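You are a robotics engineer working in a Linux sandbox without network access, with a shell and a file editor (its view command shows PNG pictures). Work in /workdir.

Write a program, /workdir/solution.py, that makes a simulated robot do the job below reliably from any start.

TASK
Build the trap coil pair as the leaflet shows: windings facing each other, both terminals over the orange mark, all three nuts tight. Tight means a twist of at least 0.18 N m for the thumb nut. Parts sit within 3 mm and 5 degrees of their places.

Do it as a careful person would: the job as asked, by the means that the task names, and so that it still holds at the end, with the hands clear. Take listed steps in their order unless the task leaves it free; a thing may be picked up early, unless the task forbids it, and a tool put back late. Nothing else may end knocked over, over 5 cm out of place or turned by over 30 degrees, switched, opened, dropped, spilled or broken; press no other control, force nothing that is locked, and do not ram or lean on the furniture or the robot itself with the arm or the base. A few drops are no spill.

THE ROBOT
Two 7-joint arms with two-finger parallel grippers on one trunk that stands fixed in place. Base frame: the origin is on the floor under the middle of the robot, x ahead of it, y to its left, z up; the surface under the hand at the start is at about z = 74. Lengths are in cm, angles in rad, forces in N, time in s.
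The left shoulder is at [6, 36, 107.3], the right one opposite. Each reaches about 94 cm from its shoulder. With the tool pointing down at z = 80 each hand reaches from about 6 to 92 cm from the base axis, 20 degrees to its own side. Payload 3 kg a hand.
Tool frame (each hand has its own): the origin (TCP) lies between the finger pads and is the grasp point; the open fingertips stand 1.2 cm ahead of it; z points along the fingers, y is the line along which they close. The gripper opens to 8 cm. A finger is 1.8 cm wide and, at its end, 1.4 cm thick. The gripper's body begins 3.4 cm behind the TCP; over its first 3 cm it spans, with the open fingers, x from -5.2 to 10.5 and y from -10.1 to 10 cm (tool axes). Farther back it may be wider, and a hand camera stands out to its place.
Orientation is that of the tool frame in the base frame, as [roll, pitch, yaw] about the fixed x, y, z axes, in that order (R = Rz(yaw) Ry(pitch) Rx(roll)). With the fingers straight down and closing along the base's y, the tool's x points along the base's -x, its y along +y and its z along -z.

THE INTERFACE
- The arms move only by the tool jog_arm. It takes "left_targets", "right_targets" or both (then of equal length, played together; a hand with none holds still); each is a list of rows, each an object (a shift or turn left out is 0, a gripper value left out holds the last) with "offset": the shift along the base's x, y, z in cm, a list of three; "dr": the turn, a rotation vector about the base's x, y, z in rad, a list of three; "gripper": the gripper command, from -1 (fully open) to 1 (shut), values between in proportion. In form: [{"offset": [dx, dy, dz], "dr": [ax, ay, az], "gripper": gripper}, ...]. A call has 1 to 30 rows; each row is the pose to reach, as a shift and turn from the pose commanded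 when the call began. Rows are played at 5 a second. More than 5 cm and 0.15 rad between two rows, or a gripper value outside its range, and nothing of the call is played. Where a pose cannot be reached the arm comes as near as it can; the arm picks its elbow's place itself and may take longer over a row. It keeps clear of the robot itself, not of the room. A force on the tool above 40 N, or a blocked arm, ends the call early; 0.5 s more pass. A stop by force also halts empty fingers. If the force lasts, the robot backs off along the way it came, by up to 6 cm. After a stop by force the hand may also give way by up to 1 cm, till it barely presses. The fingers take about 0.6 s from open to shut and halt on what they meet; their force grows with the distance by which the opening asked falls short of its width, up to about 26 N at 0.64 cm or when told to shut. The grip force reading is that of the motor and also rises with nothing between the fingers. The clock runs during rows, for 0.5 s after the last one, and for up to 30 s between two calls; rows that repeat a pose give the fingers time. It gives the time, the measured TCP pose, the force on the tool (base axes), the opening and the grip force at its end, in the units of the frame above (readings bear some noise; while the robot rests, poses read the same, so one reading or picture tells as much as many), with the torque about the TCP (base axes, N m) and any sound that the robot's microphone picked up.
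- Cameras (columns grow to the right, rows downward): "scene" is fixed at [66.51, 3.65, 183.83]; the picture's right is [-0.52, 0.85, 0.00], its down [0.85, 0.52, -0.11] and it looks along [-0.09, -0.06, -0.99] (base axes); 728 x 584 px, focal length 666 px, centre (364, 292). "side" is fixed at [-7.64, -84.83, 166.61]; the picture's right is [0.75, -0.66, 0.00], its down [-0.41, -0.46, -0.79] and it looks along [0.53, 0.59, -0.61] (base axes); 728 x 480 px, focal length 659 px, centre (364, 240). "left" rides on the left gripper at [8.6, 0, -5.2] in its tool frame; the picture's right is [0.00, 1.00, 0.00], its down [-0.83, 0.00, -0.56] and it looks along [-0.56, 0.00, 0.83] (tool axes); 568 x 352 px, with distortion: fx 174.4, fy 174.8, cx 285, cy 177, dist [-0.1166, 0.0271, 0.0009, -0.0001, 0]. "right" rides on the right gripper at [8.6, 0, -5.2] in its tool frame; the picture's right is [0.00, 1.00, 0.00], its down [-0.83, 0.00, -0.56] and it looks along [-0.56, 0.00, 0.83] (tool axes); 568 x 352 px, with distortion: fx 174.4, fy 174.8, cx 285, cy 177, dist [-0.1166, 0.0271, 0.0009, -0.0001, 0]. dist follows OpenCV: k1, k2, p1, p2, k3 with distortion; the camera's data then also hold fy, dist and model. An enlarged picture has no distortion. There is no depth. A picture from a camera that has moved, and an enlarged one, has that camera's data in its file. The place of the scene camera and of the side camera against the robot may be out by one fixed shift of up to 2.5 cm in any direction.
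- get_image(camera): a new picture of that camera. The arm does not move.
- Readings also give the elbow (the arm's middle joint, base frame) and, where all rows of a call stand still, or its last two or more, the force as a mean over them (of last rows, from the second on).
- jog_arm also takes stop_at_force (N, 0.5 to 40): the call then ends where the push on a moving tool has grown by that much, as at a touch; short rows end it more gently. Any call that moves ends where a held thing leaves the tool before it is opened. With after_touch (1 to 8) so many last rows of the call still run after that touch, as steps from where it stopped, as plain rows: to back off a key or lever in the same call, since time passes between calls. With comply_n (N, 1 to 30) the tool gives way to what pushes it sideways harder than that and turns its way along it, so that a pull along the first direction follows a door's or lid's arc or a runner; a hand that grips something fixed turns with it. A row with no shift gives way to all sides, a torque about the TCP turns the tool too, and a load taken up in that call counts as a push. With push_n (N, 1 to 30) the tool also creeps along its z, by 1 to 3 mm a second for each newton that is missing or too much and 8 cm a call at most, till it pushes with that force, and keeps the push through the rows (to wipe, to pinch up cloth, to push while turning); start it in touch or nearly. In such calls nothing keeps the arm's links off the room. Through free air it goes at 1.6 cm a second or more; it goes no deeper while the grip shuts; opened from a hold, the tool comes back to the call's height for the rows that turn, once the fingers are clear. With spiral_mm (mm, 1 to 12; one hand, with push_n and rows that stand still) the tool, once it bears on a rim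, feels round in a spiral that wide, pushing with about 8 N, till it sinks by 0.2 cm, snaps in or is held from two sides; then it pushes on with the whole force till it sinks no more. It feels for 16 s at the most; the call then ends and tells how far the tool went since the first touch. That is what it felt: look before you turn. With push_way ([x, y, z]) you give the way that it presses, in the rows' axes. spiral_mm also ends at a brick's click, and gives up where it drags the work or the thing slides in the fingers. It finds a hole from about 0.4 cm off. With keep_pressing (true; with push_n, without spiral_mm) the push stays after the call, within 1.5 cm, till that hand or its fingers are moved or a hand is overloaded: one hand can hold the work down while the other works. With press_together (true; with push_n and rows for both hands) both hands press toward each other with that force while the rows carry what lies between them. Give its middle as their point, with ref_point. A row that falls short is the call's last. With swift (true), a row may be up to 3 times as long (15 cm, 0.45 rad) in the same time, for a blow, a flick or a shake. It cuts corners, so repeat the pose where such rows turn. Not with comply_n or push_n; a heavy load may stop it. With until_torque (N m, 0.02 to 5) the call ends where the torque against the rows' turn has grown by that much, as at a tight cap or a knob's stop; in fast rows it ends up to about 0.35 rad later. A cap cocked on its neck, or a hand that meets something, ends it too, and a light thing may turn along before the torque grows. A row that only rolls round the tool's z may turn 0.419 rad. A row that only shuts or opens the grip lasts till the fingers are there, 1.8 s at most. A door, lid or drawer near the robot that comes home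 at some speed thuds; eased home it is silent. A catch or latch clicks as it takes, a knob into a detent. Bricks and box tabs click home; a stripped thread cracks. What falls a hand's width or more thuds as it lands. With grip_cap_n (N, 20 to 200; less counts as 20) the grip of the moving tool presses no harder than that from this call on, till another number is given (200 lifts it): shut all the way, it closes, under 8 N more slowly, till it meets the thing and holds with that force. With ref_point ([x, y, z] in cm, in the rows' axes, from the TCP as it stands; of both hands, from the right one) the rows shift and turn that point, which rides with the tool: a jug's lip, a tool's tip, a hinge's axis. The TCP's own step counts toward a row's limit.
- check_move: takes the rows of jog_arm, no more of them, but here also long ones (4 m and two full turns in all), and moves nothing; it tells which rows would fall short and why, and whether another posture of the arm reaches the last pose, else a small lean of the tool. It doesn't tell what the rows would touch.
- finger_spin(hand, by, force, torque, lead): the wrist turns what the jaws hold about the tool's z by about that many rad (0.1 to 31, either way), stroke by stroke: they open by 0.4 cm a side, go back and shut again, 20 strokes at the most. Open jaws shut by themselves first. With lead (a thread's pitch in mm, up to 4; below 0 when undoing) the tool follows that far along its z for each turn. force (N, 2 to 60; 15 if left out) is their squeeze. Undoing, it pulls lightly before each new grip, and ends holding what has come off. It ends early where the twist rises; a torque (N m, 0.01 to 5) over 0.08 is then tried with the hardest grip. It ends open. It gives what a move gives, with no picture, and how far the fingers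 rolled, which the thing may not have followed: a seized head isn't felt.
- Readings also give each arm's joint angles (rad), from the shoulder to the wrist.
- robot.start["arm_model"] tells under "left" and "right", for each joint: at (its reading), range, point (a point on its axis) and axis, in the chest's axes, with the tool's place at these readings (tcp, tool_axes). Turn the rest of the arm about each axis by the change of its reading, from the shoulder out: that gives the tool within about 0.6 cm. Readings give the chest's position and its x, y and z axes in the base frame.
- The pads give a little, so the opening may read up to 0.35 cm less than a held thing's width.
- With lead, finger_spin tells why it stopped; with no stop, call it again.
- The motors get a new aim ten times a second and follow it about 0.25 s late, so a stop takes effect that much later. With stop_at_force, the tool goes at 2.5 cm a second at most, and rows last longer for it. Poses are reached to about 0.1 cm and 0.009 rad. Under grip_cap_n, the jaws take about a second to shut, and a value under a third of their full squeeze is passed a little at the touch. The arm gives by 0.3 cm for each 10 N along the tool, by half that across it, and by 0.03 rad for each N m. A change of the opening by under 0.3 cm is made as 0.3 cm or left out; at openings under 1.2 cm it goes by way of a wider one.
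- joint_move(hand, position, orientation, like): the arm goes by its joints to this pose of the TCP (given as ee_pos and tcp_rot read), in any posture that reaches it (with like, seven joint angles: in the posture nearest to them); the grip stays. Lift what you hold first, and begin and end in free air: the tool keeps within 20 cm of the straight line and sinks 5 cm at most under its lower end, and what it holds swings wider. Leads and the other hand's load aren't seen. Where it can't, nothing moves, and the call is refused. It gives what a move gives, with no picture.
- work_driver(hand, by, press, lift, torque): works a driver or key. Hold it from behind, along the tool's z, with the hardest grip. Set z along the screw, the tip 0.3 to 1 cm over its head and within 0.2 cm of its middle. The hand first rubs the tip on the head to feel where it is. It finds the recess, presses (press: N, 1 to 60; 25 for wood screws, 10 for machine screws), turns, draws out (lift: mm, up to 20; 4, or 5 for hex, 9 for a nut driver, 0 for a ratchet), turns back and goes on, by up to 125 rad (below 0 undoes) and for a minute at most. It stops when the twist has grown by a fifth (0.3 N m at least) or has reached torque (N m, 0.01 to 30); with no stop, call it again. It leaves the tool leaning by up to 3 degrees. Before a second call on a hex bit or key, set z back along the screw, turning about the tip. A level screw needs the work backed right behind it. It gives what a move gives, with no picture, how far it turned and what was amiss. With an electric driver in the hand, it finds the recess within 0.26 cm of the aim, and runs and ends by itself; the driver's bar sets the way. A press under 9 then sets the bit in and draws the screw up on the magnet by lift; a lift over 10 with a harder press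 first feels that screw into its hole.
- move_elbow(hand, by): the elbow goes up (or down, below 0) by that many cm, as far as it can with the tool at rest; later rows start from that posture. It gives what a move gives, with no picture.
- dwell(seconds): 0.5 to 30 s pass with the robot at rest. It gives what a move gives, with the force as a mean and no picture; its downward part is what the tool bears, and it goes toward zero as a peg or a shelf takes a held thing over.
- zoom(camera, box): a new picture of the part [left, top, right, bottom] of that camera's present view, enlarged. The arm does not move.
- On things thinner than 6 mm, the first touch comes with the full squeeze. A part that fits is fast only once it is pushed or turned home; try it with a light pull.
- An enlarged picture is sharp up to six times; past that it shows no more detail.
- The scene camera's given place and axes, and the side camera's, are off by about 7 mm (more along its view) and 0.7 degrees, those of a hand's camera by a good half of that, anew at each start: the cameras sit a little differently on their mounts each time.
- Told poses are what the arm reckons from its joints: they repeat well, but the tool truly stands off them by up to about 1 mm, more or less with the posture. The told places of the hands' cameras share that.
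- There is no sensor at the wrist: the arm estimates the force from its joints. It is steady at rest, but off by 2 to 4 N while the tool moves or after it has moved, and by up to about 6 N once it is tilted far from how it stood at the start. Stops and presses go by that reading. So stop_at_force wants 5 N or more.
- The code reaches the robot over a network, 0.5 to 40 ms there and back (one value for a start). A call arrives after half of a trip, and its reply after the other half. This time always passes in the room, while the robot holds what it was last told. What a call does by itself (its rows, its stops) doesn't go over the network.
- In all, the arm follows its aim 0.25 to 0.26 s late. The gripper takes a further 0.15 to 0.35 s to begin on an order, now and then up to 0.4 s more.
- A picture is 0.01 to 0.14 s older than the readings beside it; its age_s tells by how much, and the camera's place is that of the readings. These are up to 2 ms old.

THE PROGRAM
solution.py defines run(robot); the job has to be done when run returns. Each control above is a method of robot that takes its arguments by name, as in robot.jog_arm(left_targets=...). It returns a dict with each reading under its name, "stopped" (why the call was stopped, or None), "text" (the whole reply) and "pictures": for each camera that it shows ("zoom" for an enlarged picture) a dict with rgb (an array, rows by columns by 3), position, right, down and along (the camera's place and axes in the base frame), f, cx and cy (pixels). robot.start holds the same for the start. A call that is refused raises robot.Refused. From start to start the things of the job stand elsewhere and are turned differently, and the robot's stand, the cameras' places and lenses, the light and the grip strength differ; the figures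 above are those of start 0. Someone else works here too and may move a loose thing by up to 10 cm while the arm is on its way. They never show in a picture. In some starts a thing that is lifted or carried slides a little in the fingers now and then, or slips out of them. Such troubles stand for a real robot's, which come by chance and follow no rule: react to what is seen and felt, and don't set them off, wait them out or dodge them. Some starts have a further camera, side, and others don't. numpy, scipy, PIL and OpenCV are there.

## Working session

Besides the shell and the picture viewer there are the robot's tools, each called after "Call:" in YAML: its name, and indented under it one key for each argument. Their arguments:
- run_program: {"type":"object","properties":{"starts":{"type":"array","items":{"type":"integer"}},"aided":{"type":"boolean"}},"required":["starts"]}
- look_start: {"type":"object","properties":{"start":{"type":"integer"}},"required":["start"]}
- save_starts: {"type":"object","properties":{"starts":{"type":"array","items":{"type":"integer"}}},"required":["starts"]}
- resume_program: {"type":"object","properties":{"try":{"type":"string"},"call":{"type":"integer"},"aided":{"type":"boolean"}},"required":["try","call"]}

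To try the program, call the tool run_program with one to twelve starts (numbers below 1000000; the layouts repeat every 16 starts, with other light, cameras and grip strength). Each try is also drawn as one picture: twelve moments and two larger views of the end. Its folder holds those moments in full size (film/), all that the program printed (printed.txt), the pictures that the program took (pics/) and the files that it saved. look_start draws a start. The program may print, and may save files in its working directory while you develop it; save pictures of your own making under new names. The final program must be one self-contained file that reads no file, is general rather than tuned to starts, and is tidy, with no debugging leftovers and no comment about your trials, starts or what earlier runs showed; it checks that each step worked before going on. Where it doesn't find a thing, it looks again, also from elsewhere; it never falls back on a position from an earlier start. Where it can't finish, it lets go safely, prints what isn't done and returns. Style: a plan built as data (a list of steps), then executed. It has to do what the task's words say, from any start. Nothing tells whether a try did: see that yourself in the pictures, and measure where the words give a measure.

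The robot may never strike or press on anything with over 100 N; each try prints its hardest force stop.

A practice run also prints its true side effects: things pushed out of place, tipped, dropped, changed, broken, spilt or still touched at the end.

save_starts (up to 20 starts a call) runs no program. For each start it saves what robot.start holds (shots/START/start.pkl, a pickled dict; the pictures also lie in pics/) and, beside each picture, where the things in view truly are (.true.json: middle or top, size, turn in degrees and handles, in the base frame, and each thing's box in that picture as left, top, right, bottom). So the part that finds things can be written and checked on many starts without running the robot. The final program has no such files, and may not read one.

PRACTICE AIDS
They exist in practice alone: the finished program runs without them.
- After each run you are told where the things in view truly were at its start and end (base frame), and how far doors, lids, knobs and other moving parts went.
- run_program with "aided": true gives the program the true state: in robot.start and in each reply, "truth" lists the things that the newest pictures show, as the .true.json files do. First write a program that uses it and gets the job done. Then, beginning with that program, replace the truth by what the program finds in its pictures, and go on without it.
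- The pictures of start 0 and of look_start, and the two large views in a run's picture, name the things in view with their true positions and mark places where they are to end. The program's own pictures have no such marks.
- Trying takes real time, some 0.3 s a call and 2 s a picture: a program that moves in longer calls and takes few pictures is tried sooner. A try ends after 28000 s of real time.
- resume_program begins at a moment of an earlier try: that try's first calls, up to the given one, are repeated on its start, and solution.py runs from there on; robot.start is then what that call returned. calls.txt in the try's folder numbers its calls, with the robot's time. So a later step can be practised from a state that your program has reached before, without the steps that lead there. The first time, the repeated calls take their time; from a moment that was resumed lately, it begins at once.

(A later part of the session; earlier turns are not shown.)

View /workdir/tmp/a.png

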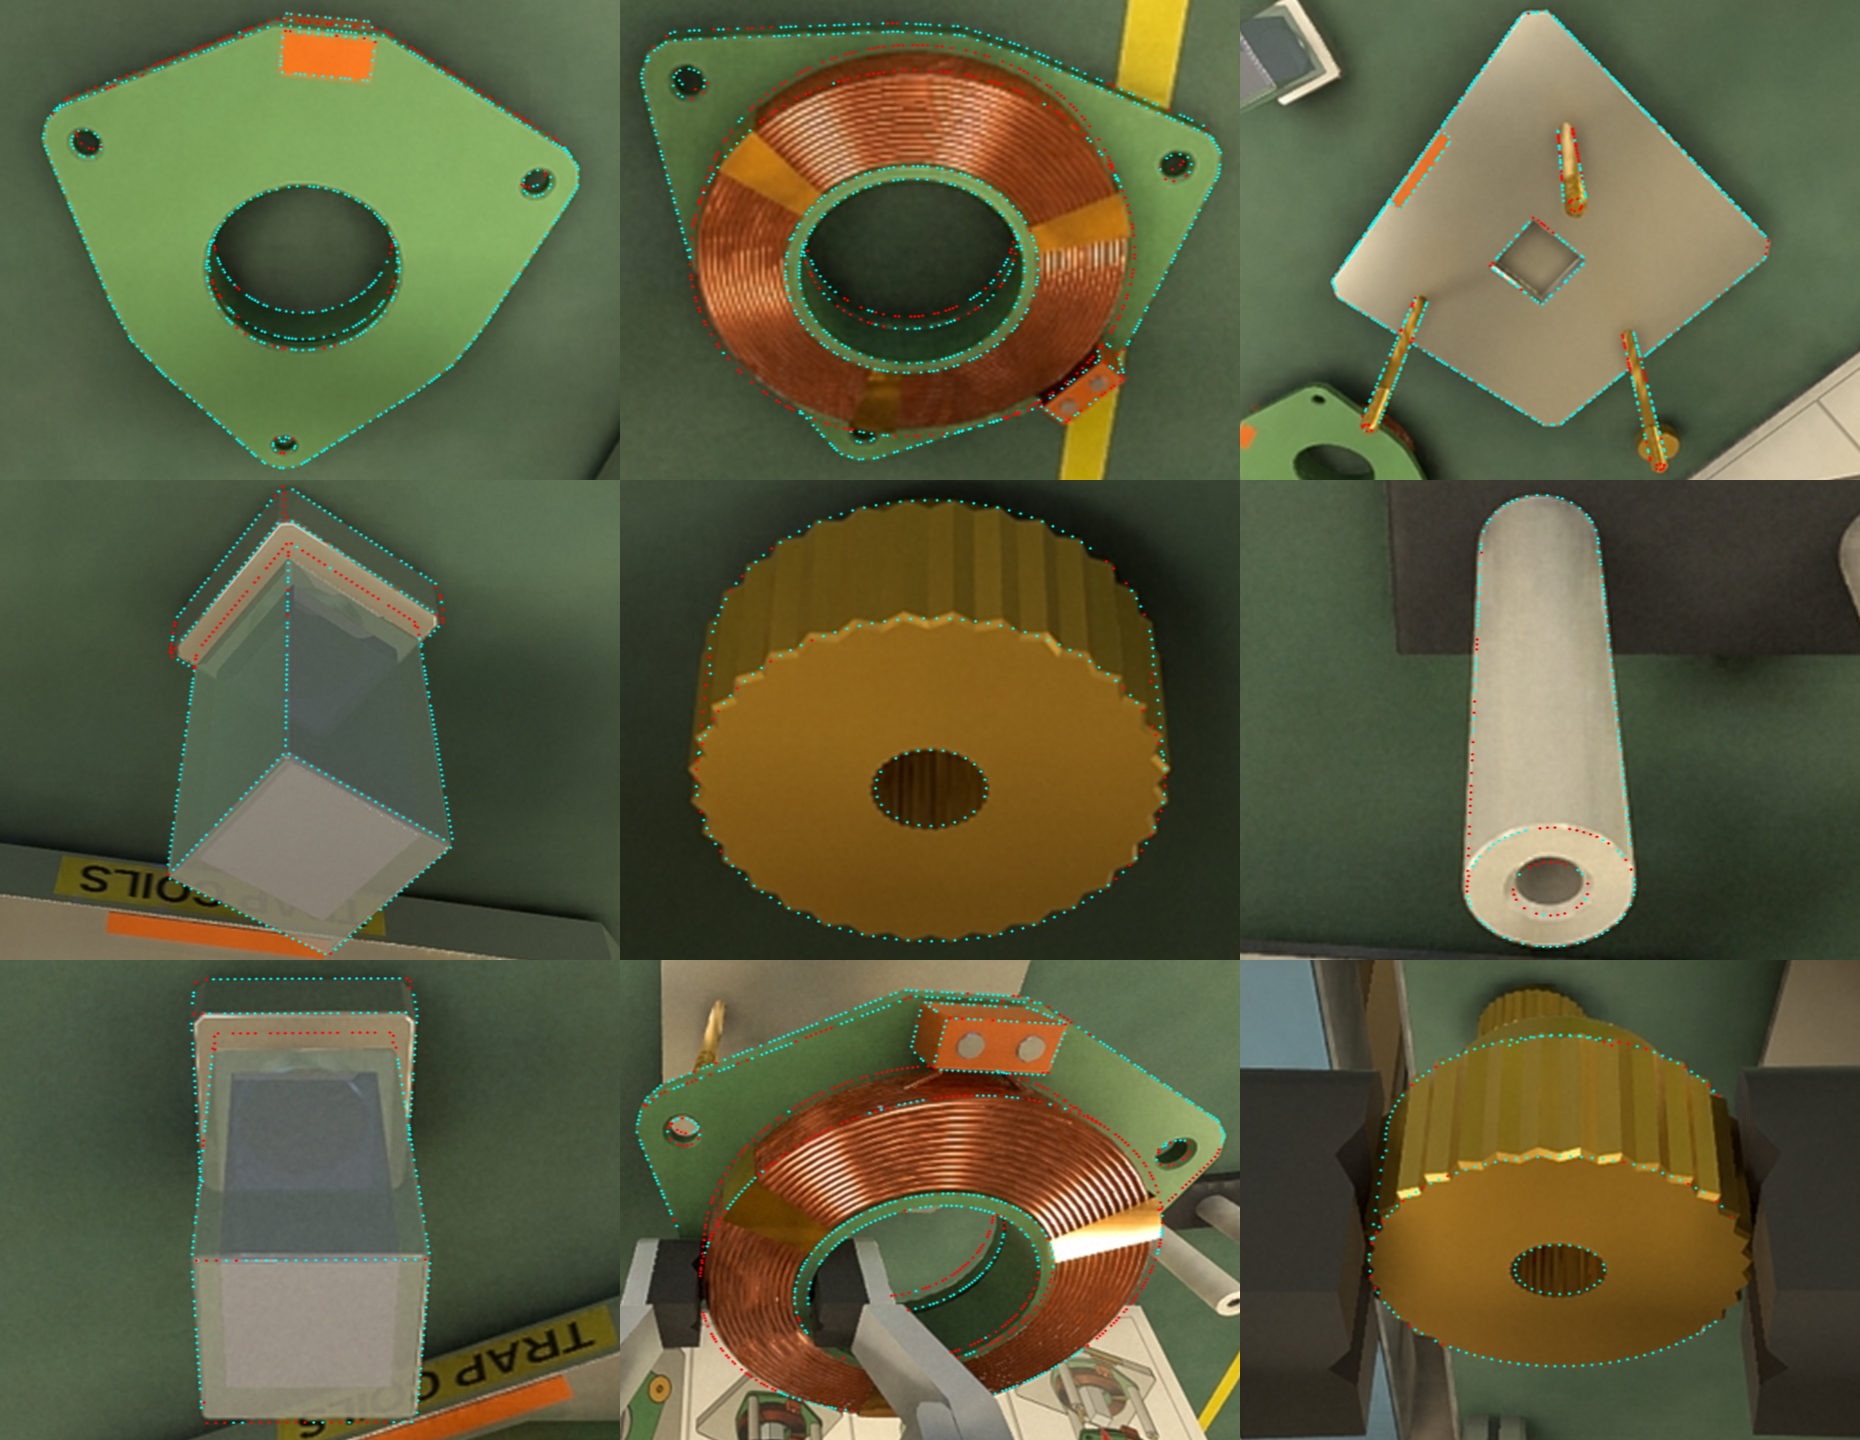

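```bash
cd /workdir && ls -la . parts dev runs && cat parts/00_head.py parts/10_shapes.py
```

```text
.:
total 44
drwxr-xr-x  9 agent agent 4096 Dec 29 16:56 .
drwxr-xr-x 22 root  root  4096 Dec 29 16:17 ..
drwxr-xr-x  2 agent agent 4096 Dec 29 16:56 dev
drwxr-xr-x  2 agent agent 4096 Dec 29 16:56 parts
drwxr-xr-x  2 agent agent 4096 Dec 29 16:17 pics
drwxr-xr-x 14 agent agent 4096 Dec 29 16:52 runs
drwxr-xr-x 32 agent agent 4096 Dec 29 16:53 shots
-rw-r--r--  1 agent agent 4018 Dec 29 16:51 solution.py
drwxr-xr-x  3 agent agent 4096 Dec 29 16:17 start0
drwxr-xr-x  2 agent agent 4096 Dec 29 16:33 tmp

dev:
total 44
drwxr-xr-x 2 agent agent 4096 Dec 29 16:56 .
drwxr-xr-x 9 agent agent 4096 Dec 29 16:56 ..
-rw-r--r-- 1 agent agent 1299 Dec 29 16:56 dv.py
-rw-r--r-- 1 agent agent 1435 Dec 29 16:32 geo0.py
-rw-r--r-- 1 agent agent  404 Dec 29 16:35 last.py
-rw-r--r-- 1 agent agent 3551 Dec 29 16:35 lib0.py
-rw-r--r-- 1 agent agent  773 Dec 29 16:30 mont.py
-rw-r--r-- 1 agent agent 1439 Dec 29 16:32 t1.py
-rw-r--r-- 1 agent agent 1681 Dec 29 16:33 t2.py
-rw-r--r-- 1 agent agent 2080 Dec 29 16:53 t3.py
-rw-r--r-- 1 agent agent 2149 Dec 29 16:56 t4.py

parts:
total 40
drwxr-xr-x 2 agent agent  4096 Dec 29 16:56 .
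drwxr-xr-x 9 agent agent  4096 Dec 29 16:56 ..
-rw-r--r-- 1 agent agent  1558 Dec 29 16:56 00_head.py
-rw-r--r-- 1 agent agent 10643 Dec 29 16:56 10_shapes.py
-rw-r--r-- 1 agent agent 12991 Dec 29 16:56 20_vision.py

runs:
total 56
drwxr-xr-x 14 agent agent 4096 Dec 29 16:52 .
drwxr-xr-x  9 agent agent 4096 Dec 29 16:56 ..
drwxr-xr-x  4 agent agent 4096 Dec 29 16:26 002_start0
drwxr-xr-x  4 agent agent 4096 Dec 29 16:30 003_start0
drwxr-xr-x  4 agent agent 4096 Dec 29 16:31 004_start0
drwxr-xr-x  4 agent agent 4096 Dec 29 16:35 005_start0
drwxr-xr-x  4 agent agent 4096 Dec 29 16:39 006_start0
drwxr-xr-x  4 agent agent 4096 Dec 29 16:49 007_start0
drwxr-xr-x  4 agent agent 4096 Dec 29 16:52 008_start1
drwxr-xr-x  4 agent agent 4096 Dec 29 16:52 008_start10
drwxr-xr-x  4 agent agent 4096 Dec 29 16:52 008_start19
drwxr-xr-x  4 agent agent 4096 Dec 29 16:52 008_start28
drwxr-xr-x  4 agent agent 4096 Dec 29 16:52 008_start5
drwxr-xr-x  4 agent agent 4096 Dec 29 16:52 008_start9
"""Build the trap coil pair: lower coil, cell, three spacers, upper coil, three nuts.

Parts are found by fitting their known shapes to the camera pictures. Lengths are in cm,
angles in rad, forces in N; a pose is a 4 x 4 matrix in the robot's base frame.
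"""
import itertools
from collections import namedtuple

import cv2
import numpy as np
from scipy.spatial import ConvexHull
from scipy.spatial.transform import Rotation

TABLE = 74.0
UP = np.array([0.0, 0.0, 1.0])
DEG = np.pi / 180


# ---------------------------------------------------------------- poses

def pose(origin=(0, 0, 0), rotvec=(0, 0, 0)):
    T = np.eye(4)
    T[:3, :3] = Rotation.from_rotvec(rotvec).as_matrix()
    T[:3, 3] = origin
    return T


def shift(x=0.0, y=0.0, z=0.0):
    return pose((x, y, z))


def turn(x=0.0, y=0.0, z=0.0):
    return pose(rotvec=(x, y, z))


def inv(T):
    return np.linalg.inv(T)


def apply(T, points):
    return np.asarray(points, float) @ T[:3, :3].T + T[:3, 3]


def rotvec(T):
    return Rotation.from_matrix(T[:3, :3]).as_rotvec()


def wrap(angle):
    return (angle + np.pi) % (2 * np.pi) - np.pi


def unit(v):
    return v / np.maximum(np.linalg.norm(v, axis=-1, keepdims=True), 1e-9)


def around(radius, angles):
    return radius * np.stack([np.cos(angles), np.sin(angles)], -1)


def apart(A, B):
    """Level distance between the origins of two poses."""
    return float(np.hypot(*(A[:2, 3] - B[:2, 3])))


def between(a, b):
    """Angle between two directions."""
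    return float(np.arccos(np.clip(unit(a) @ unit(b), -1, 1)))


# ---------------------------------------------------------------- shapes

def rectangle(x0, x1, y0, y1):
    return [(x0, y0), (x1, y0), (x1, y1), (x0, y1)]


def square(half):
    return rectangle(-half, half, -half, half)


def trace(outline, step):
    """Points and tangents along a circle (x, y, radius) or a polygon."""
    if np.ndim(outline) == 1:
        count = max(12, int(2 * np.pi * outline[2] / step))
        angles = np.arange(count) * 2 * np.pi / count
        return outline[:2] + around(outline[2], angles), around(1, angles + np.pi / 2)
    points, tangents = [], []
    for a, b in zip(outline, np.roll(outline, -1, 0)):
        count = max(1, round(np.linalg.norm(b - a) / step))
        points.append(a + (b - a) * (np.arange(count)[:, None] + 0.5) / count)
        tangents.append(np.tile(unit(b - a), (count, 1)))
    return np.vstack(points), np.vstack(tangents)


def at_height(xy, z):
    return np.column_stack([xy, np.full(len(xy), float(z))])


def circle_span(start, way, circle, radius):
    """Where rays enter and leave an endless upright cylinder."""
    p, d = start[:, :2] - circle[:2], way[:, :2]
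    a, b = (d * d).sum(1) + 1e-12, (p * d).sum(1)
    square_root = b * b - a * ((p * p).sum(1) - radius ** 2)
    root = np.where(square_root > 0, np.sqrt(np.abs(square_root)), -np.inf)
    return (-b - root) / a, (-b + root) / a


class Prism:
    """A circle or convex polygon drawn out from z0 to z1, with round holes through it.

    `edges` names those that show in pictures: bottom, top and sides.
    """

    def __init__(self, outline, z0, z1, colour=None, holes=(), edges="bts", step=0.6):
        self.z0, self.z1, self.colour, self.edges = z0, z1, colour, edges
        self.outline = np.array(outline, float)
        self.holes = [np.array(hole, float) for hole in holes]
        self.round = self.outline.ndim == 1
        self.planes = np.array([[0, 0, 1, -z1], [0, 0, -1, z0]], float)
        if not self.round:
            hull = ConvexHull(self.outline)
            self.outline = self.outline[hull.vertices]
            self.planes = np.vstack([self.planes, np.insert(hull.equations, 2, 0, 1)])
        rims = [trace(line, step / 6) for line in [self.outline] + self.holes]
        self.rim, self.rim_way = (np.vstack(part) for part in zip(*rims))
        wall = np.vstack([trace(line, step)[0] for line in [self.outline] + self.holes])
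        face = np.array(list(itertools.product(*(
            np.linspace(a, b, int((b - a) / step) + 4) for a, b in zip(wall.min(0), wall.max(0))))))
        face = face[self.flat_distance(face) < -0.1]
        levels = np.linspace(z0, z1, int((z1 - z0) / step) + 3)
        self.skin = np.vstack([at_height(face, z0), at_height(face, z1)]
                              + [at_height(wall, z) for z in levels[1:-1]])
        self.cloud = np.vstack([self.skin, at_height(wall, z0), at_height(wall, z1)])

    def flat_distance(self, xy):
        if self.round:
            distance = np.hypot(*(xy - self.outline[:2]).T) - self.outline[2]
        else:
            distance = (xy @ self.planes[2:, :2].T + self.planes[2:, 3]).max(1)
        for hole in self.holes:
            distance = np.maximum(distance, hole[2] - np.hypot(*(xy - hole[:2]).T))
        return distance

    def distance(self, points):
        flat = self.flat_distance(points[:, :2])
        tall = np.maximum(self.z0 - points[:, 2], points[:, 2] - self.z1)
        return np.hypot(np.maximum(flat, 0), np.maximum(tall, 0)) + np.minimum(np.maximum(flat, tall), 0)

    def hides(self, points, eye, grow):
        way = eye - points
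        slope = way @ self.planes[:, :3].T + 1e-12
        cut = (grow - points @ self.planes[:, :3].T - self.planes[:, 3]) / slope
        enter, leave = np.where(slope < 0, cut, 0).max(1), np.where(slope > 0, cut, 1).min(1)
        if self.round:
            a, b = circle_span(points, way, self.outline, self.outline[2] + grow)
            enter, leave = np.maximum(enter, a), np.minimum(leave, b)
        hit = leave > enter
        for hole in self.holes:
            a, b = circle_span(points, way, hole, hole[2] - grow)
            hit &= (a > enter) | (b < leave)
        return hit

    def contour(self, eye):
        """Points and tangents of the edges, with the sides as they stand out for this eye."""
        lines = [(at_height(self.rim, z), at_height(self.rim_way, 0))
                 for z, letter in ((self.z0, "b"), (self.z1, "t")) if letter in self.edges]
        feet = self.outline if len(self.outline) == 4 else []
        if self.round:
            towards = eye[:2] - self.outline[:2]
            spread = np.arccos(min(1, self.outline[2] / max(np.hypot(*towards), 1e-6)))
            feet = self.outline[:2] + around(
                self.outline[2], np.arctan2(towards[1], towards[0]) + np.array([-spread, spread]))
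        levels = np.arange(self.z0 + 0.1, self.z1 - 0.05, 0.1)
        if "s" in self.edges:
            lines += [(np.column_stack([np.tile(foot, (len(levels), 1)), levels]),
                       np.tile(UP, (len(levels), 1))) for foot in feet]
        return lines


class Shape:
    """A rigid body made of prisms and other shapes, each given alone or as (piece, pose)."""

    def __init__(self, *pieces):
        self.pieces = []
        for piece in pieces:
            piece, T = piece if isinstance(piece, tuple) else (piece, np.eye(4))
            inner = piece.pieces if isinstance(piece, Shape) else [(piece, np.eye(4), None)]
            self.pieces += [(prism, T @ L, inv(T @ L)) for prism, L, _ in inner]
        self.cloud = np.vstack([apply(T, prism.cloud) for prism, T, _ in self.pieces])
        self.middle = (self.cloud.min(0) + self.cloud.max(0)) / 2
        self.radius = float(np.linalg.norm(self.cloud - self.middle, axis=1).max())

    def distance(self, points):
        return np.min([prism.distance(apply(back, points)) for prism, _, back in self.pieces], 0)

    def hides(self, points, eye, grow=-0.03):
        return np.any([prism.hides(apply(back, points), apply(back, eye), grow)
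                       for prism, _, back in self.pieces], 0)

    def contour(self, eye):
        lines = [(apply(T, points), ways @ T[:3, :3].T) for prism, T, back in self.pieces
                 for points, ways in prism.contour(apply(back, eye))]
        points, ways = (np.vstack(part) for part in zip(*lines))
        seen = ~self.hides(points, eye)
        return points[seen], ways[seen]

    def skin(self, eye):
        """The visible surface, as {colour: points}."""
        patches = {}
        for prism, T, _ in self.pieces:
            if prism.colour:
                patches.setdefault(prism.colour, []).append(apply(T, prism.skin))
        patches = {colour: np.vstack(points) for colour, points in patches.items()}
        return {colour: points[~self.hides(points, eye)] for colour, points in patches.items()}


# Base and coil have their origin under the middle of the stud circle, with mark and terminal at -y.
STUD_ANGLES = np.array([90, 210, 330]) * DEG
STUDS = around(6.2, STUD_ANGLES)
PLATE_TOP, POCKET_FLOOR, STUD_TOP = 1.5, 0.9, 10.3
FLANGE, COIL_HEIGHT, BORE, WINDING = 0.5, 1.8, 2.5, 4.9
SPACER_HEIGHT, CELL_HEIGHT, NUT_HEIGHT = 6.2, 5.6, 1.4
STACK_TOP = PLATE_TOP + 2 * FLANGE + SPACER_HEIGHT
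STAND_TOP, PEGS = 0.8, (-4.8, 0.0, 4.8)

STUD = Shape(Prism((0, 0, 0.3), PLATE_TOP, STUD_TOP - 0.25, "brass", edges="s", step=0.4),
             Prism((0, 0, 0.17), STUD_TOP - 0.25, STUD_TOP, edges="t", step=0.3))
BASE = Shape(
    Prism([(x, y) for x, ys in ((7.3, (-7, 8)), (8, (-6.3, 7.3))) for x in (x, -x) for y in ys],
          0, PLATE_TOP, "pale", step=1.0),
    Prism(square(1.65), PLATE_TOP, PLATE_TOP, edges="t"),
    Prism(rectangle(-2, 2, -7, -6.4), PLATE_TOP, PLATE_TOP + 0.01, "red", edges="t"),
    *((STUD, shift(*stud)) for stud in STUDS))
COIL_OUTLINE = np.vstack([stud + around(1.0, angle + np.arange(-2, 3) * 30 * DEG)
                          for stud, angle in zip(STUDS, STUD_ANGLES)]
                         + [around(5.2, np.arange(24) * 15 * DEG), [(-1.2, -6.2), (1.2, -6.2)]])
COIL = Shape(
    Prism(COIL_OUTLINE, 0, FLANGE, "lime", [(0, 0, BORE)] + [(*stud, 0.34) for stud in STUDS]),
    Prism((0, 0, WINDING), FLANGE, COIL_HEIGHT, "red", [(0, 0, 2.8)]),
    Prism((0, 0, 2.8), FLANGE, COIL_HEIGHT, None, [(0, 0, BORE)], edges="t"),
    Prism(rectangle(-1, 1, -6.1, -5.2), FLANGE, 1.5, "red"),
    Prism(rectangle(-1, 1, -6.1, -5.2), -0.01, 0, "red", edges="b"))
CELL = Shape(Prism(square(1.5), 0, 1.0, "pale"), Prism(square(1.2), 1.0, CELL_HEIGHT, "glass"))
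SPACER = Shape(Prism((0, 0, 0.78), 0, SPACER_HEIGHT, "pale", [(0, 0, 0.35)], step=0.4))
NUT = Shape(Prism((0, 0, 0.65), 0, 0.5, None, step=0.4),
            Prism((0, 0, 1.27), 0.5, NUT_HEIGHT, "brass", [(0, 0, 0.3)], step=0.4))
STAND = Shape(Prism(rectangle(-6.8, 6.8, -1.8, 1.8), 0, STAND_TOP, "dark"),
              *(Prism((x, 0, 0.25), STAND_TOP, 2.2, edges="") for x in PEGS))
# The leaflet has its origin at the middle of its lower edge and leans back along +x.
LEAFLET = Shape((Prism(rectangle(0, 32.5, -21, 21), -0.3, 0, "pale", edges="t", step=1.5),
                 pose((0, 0, 0.2), (0, -54 * DEG, 0))))


def slab(x, y, z):
    return Prism(rectangle(*x, *y), *z, edges="", step=2.0)


def fingers(opening):
    """Both fingers in the tool frame, each drawn in the y-z plane."""
    half = opening / 2
    pad = [(half, 1.2), (half + 1.35, 1.2), (half + 1.35, -0.6), (half, -0.6)]
    shank = [(half + 0.8, -0.6), (half + 1.4, -0.6), (half + 2.5, -2.3),
             (half + 2.5, -3.5), (half + 1.0, -3.5), (half + 1.0, -2.2)]
    across = pose(rotvec=unit(np.ones(3)) * 120 * DEG)
    return Shape(*((Prism(outline, -width, width, edges="", step=0.9), turn(z=side) @ across)
                   for outline, width in ((pad, 0.9), (shank, 1.05)) for side in (0, np.pi)))


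PALM = Shape(slab((-1.7, 1.7), (-10.1, 10.1), (-5.0, -3.4)),
             Prism([(x, y) for w, h in ((2.0, 10.1), (2.7, 2.5)) for x in (w, -w) for y in (h, -h)],
                   -7.6, -4.4, edges="", step=2.0),
             Prism([(x, y) for w, h in ((2.2, 10.4), (3.2, 3.0)) for x in (w, -w) for y in (h, -h)],
                   -12.6, -7.6, edges="", step=2.0))
HAND = Shape(PALM,
             slab((-5.3, -2.6), (-1.7, 1.7), (-8.7, -4.6)),
             (slab((-1.5, 1.5), (-1.6, 1.6), (-1.4, 1.4)), pose((9.5, 0, -6.8), (0, -34 * DEG, 0))),
             (slab((-3.8, 3.8), (-0.7, 0.7), (-0.7, 0.7)), pose((5.8, 0, -8.5), (0, -23 * DEG, 0))),
             Prism((0, 0, 9.5), -16.0, -11.5, edges="", step=3.0),
             Prism((0, 0, 5.5), -29.5, -16.0, edges="", step=3.0))
```

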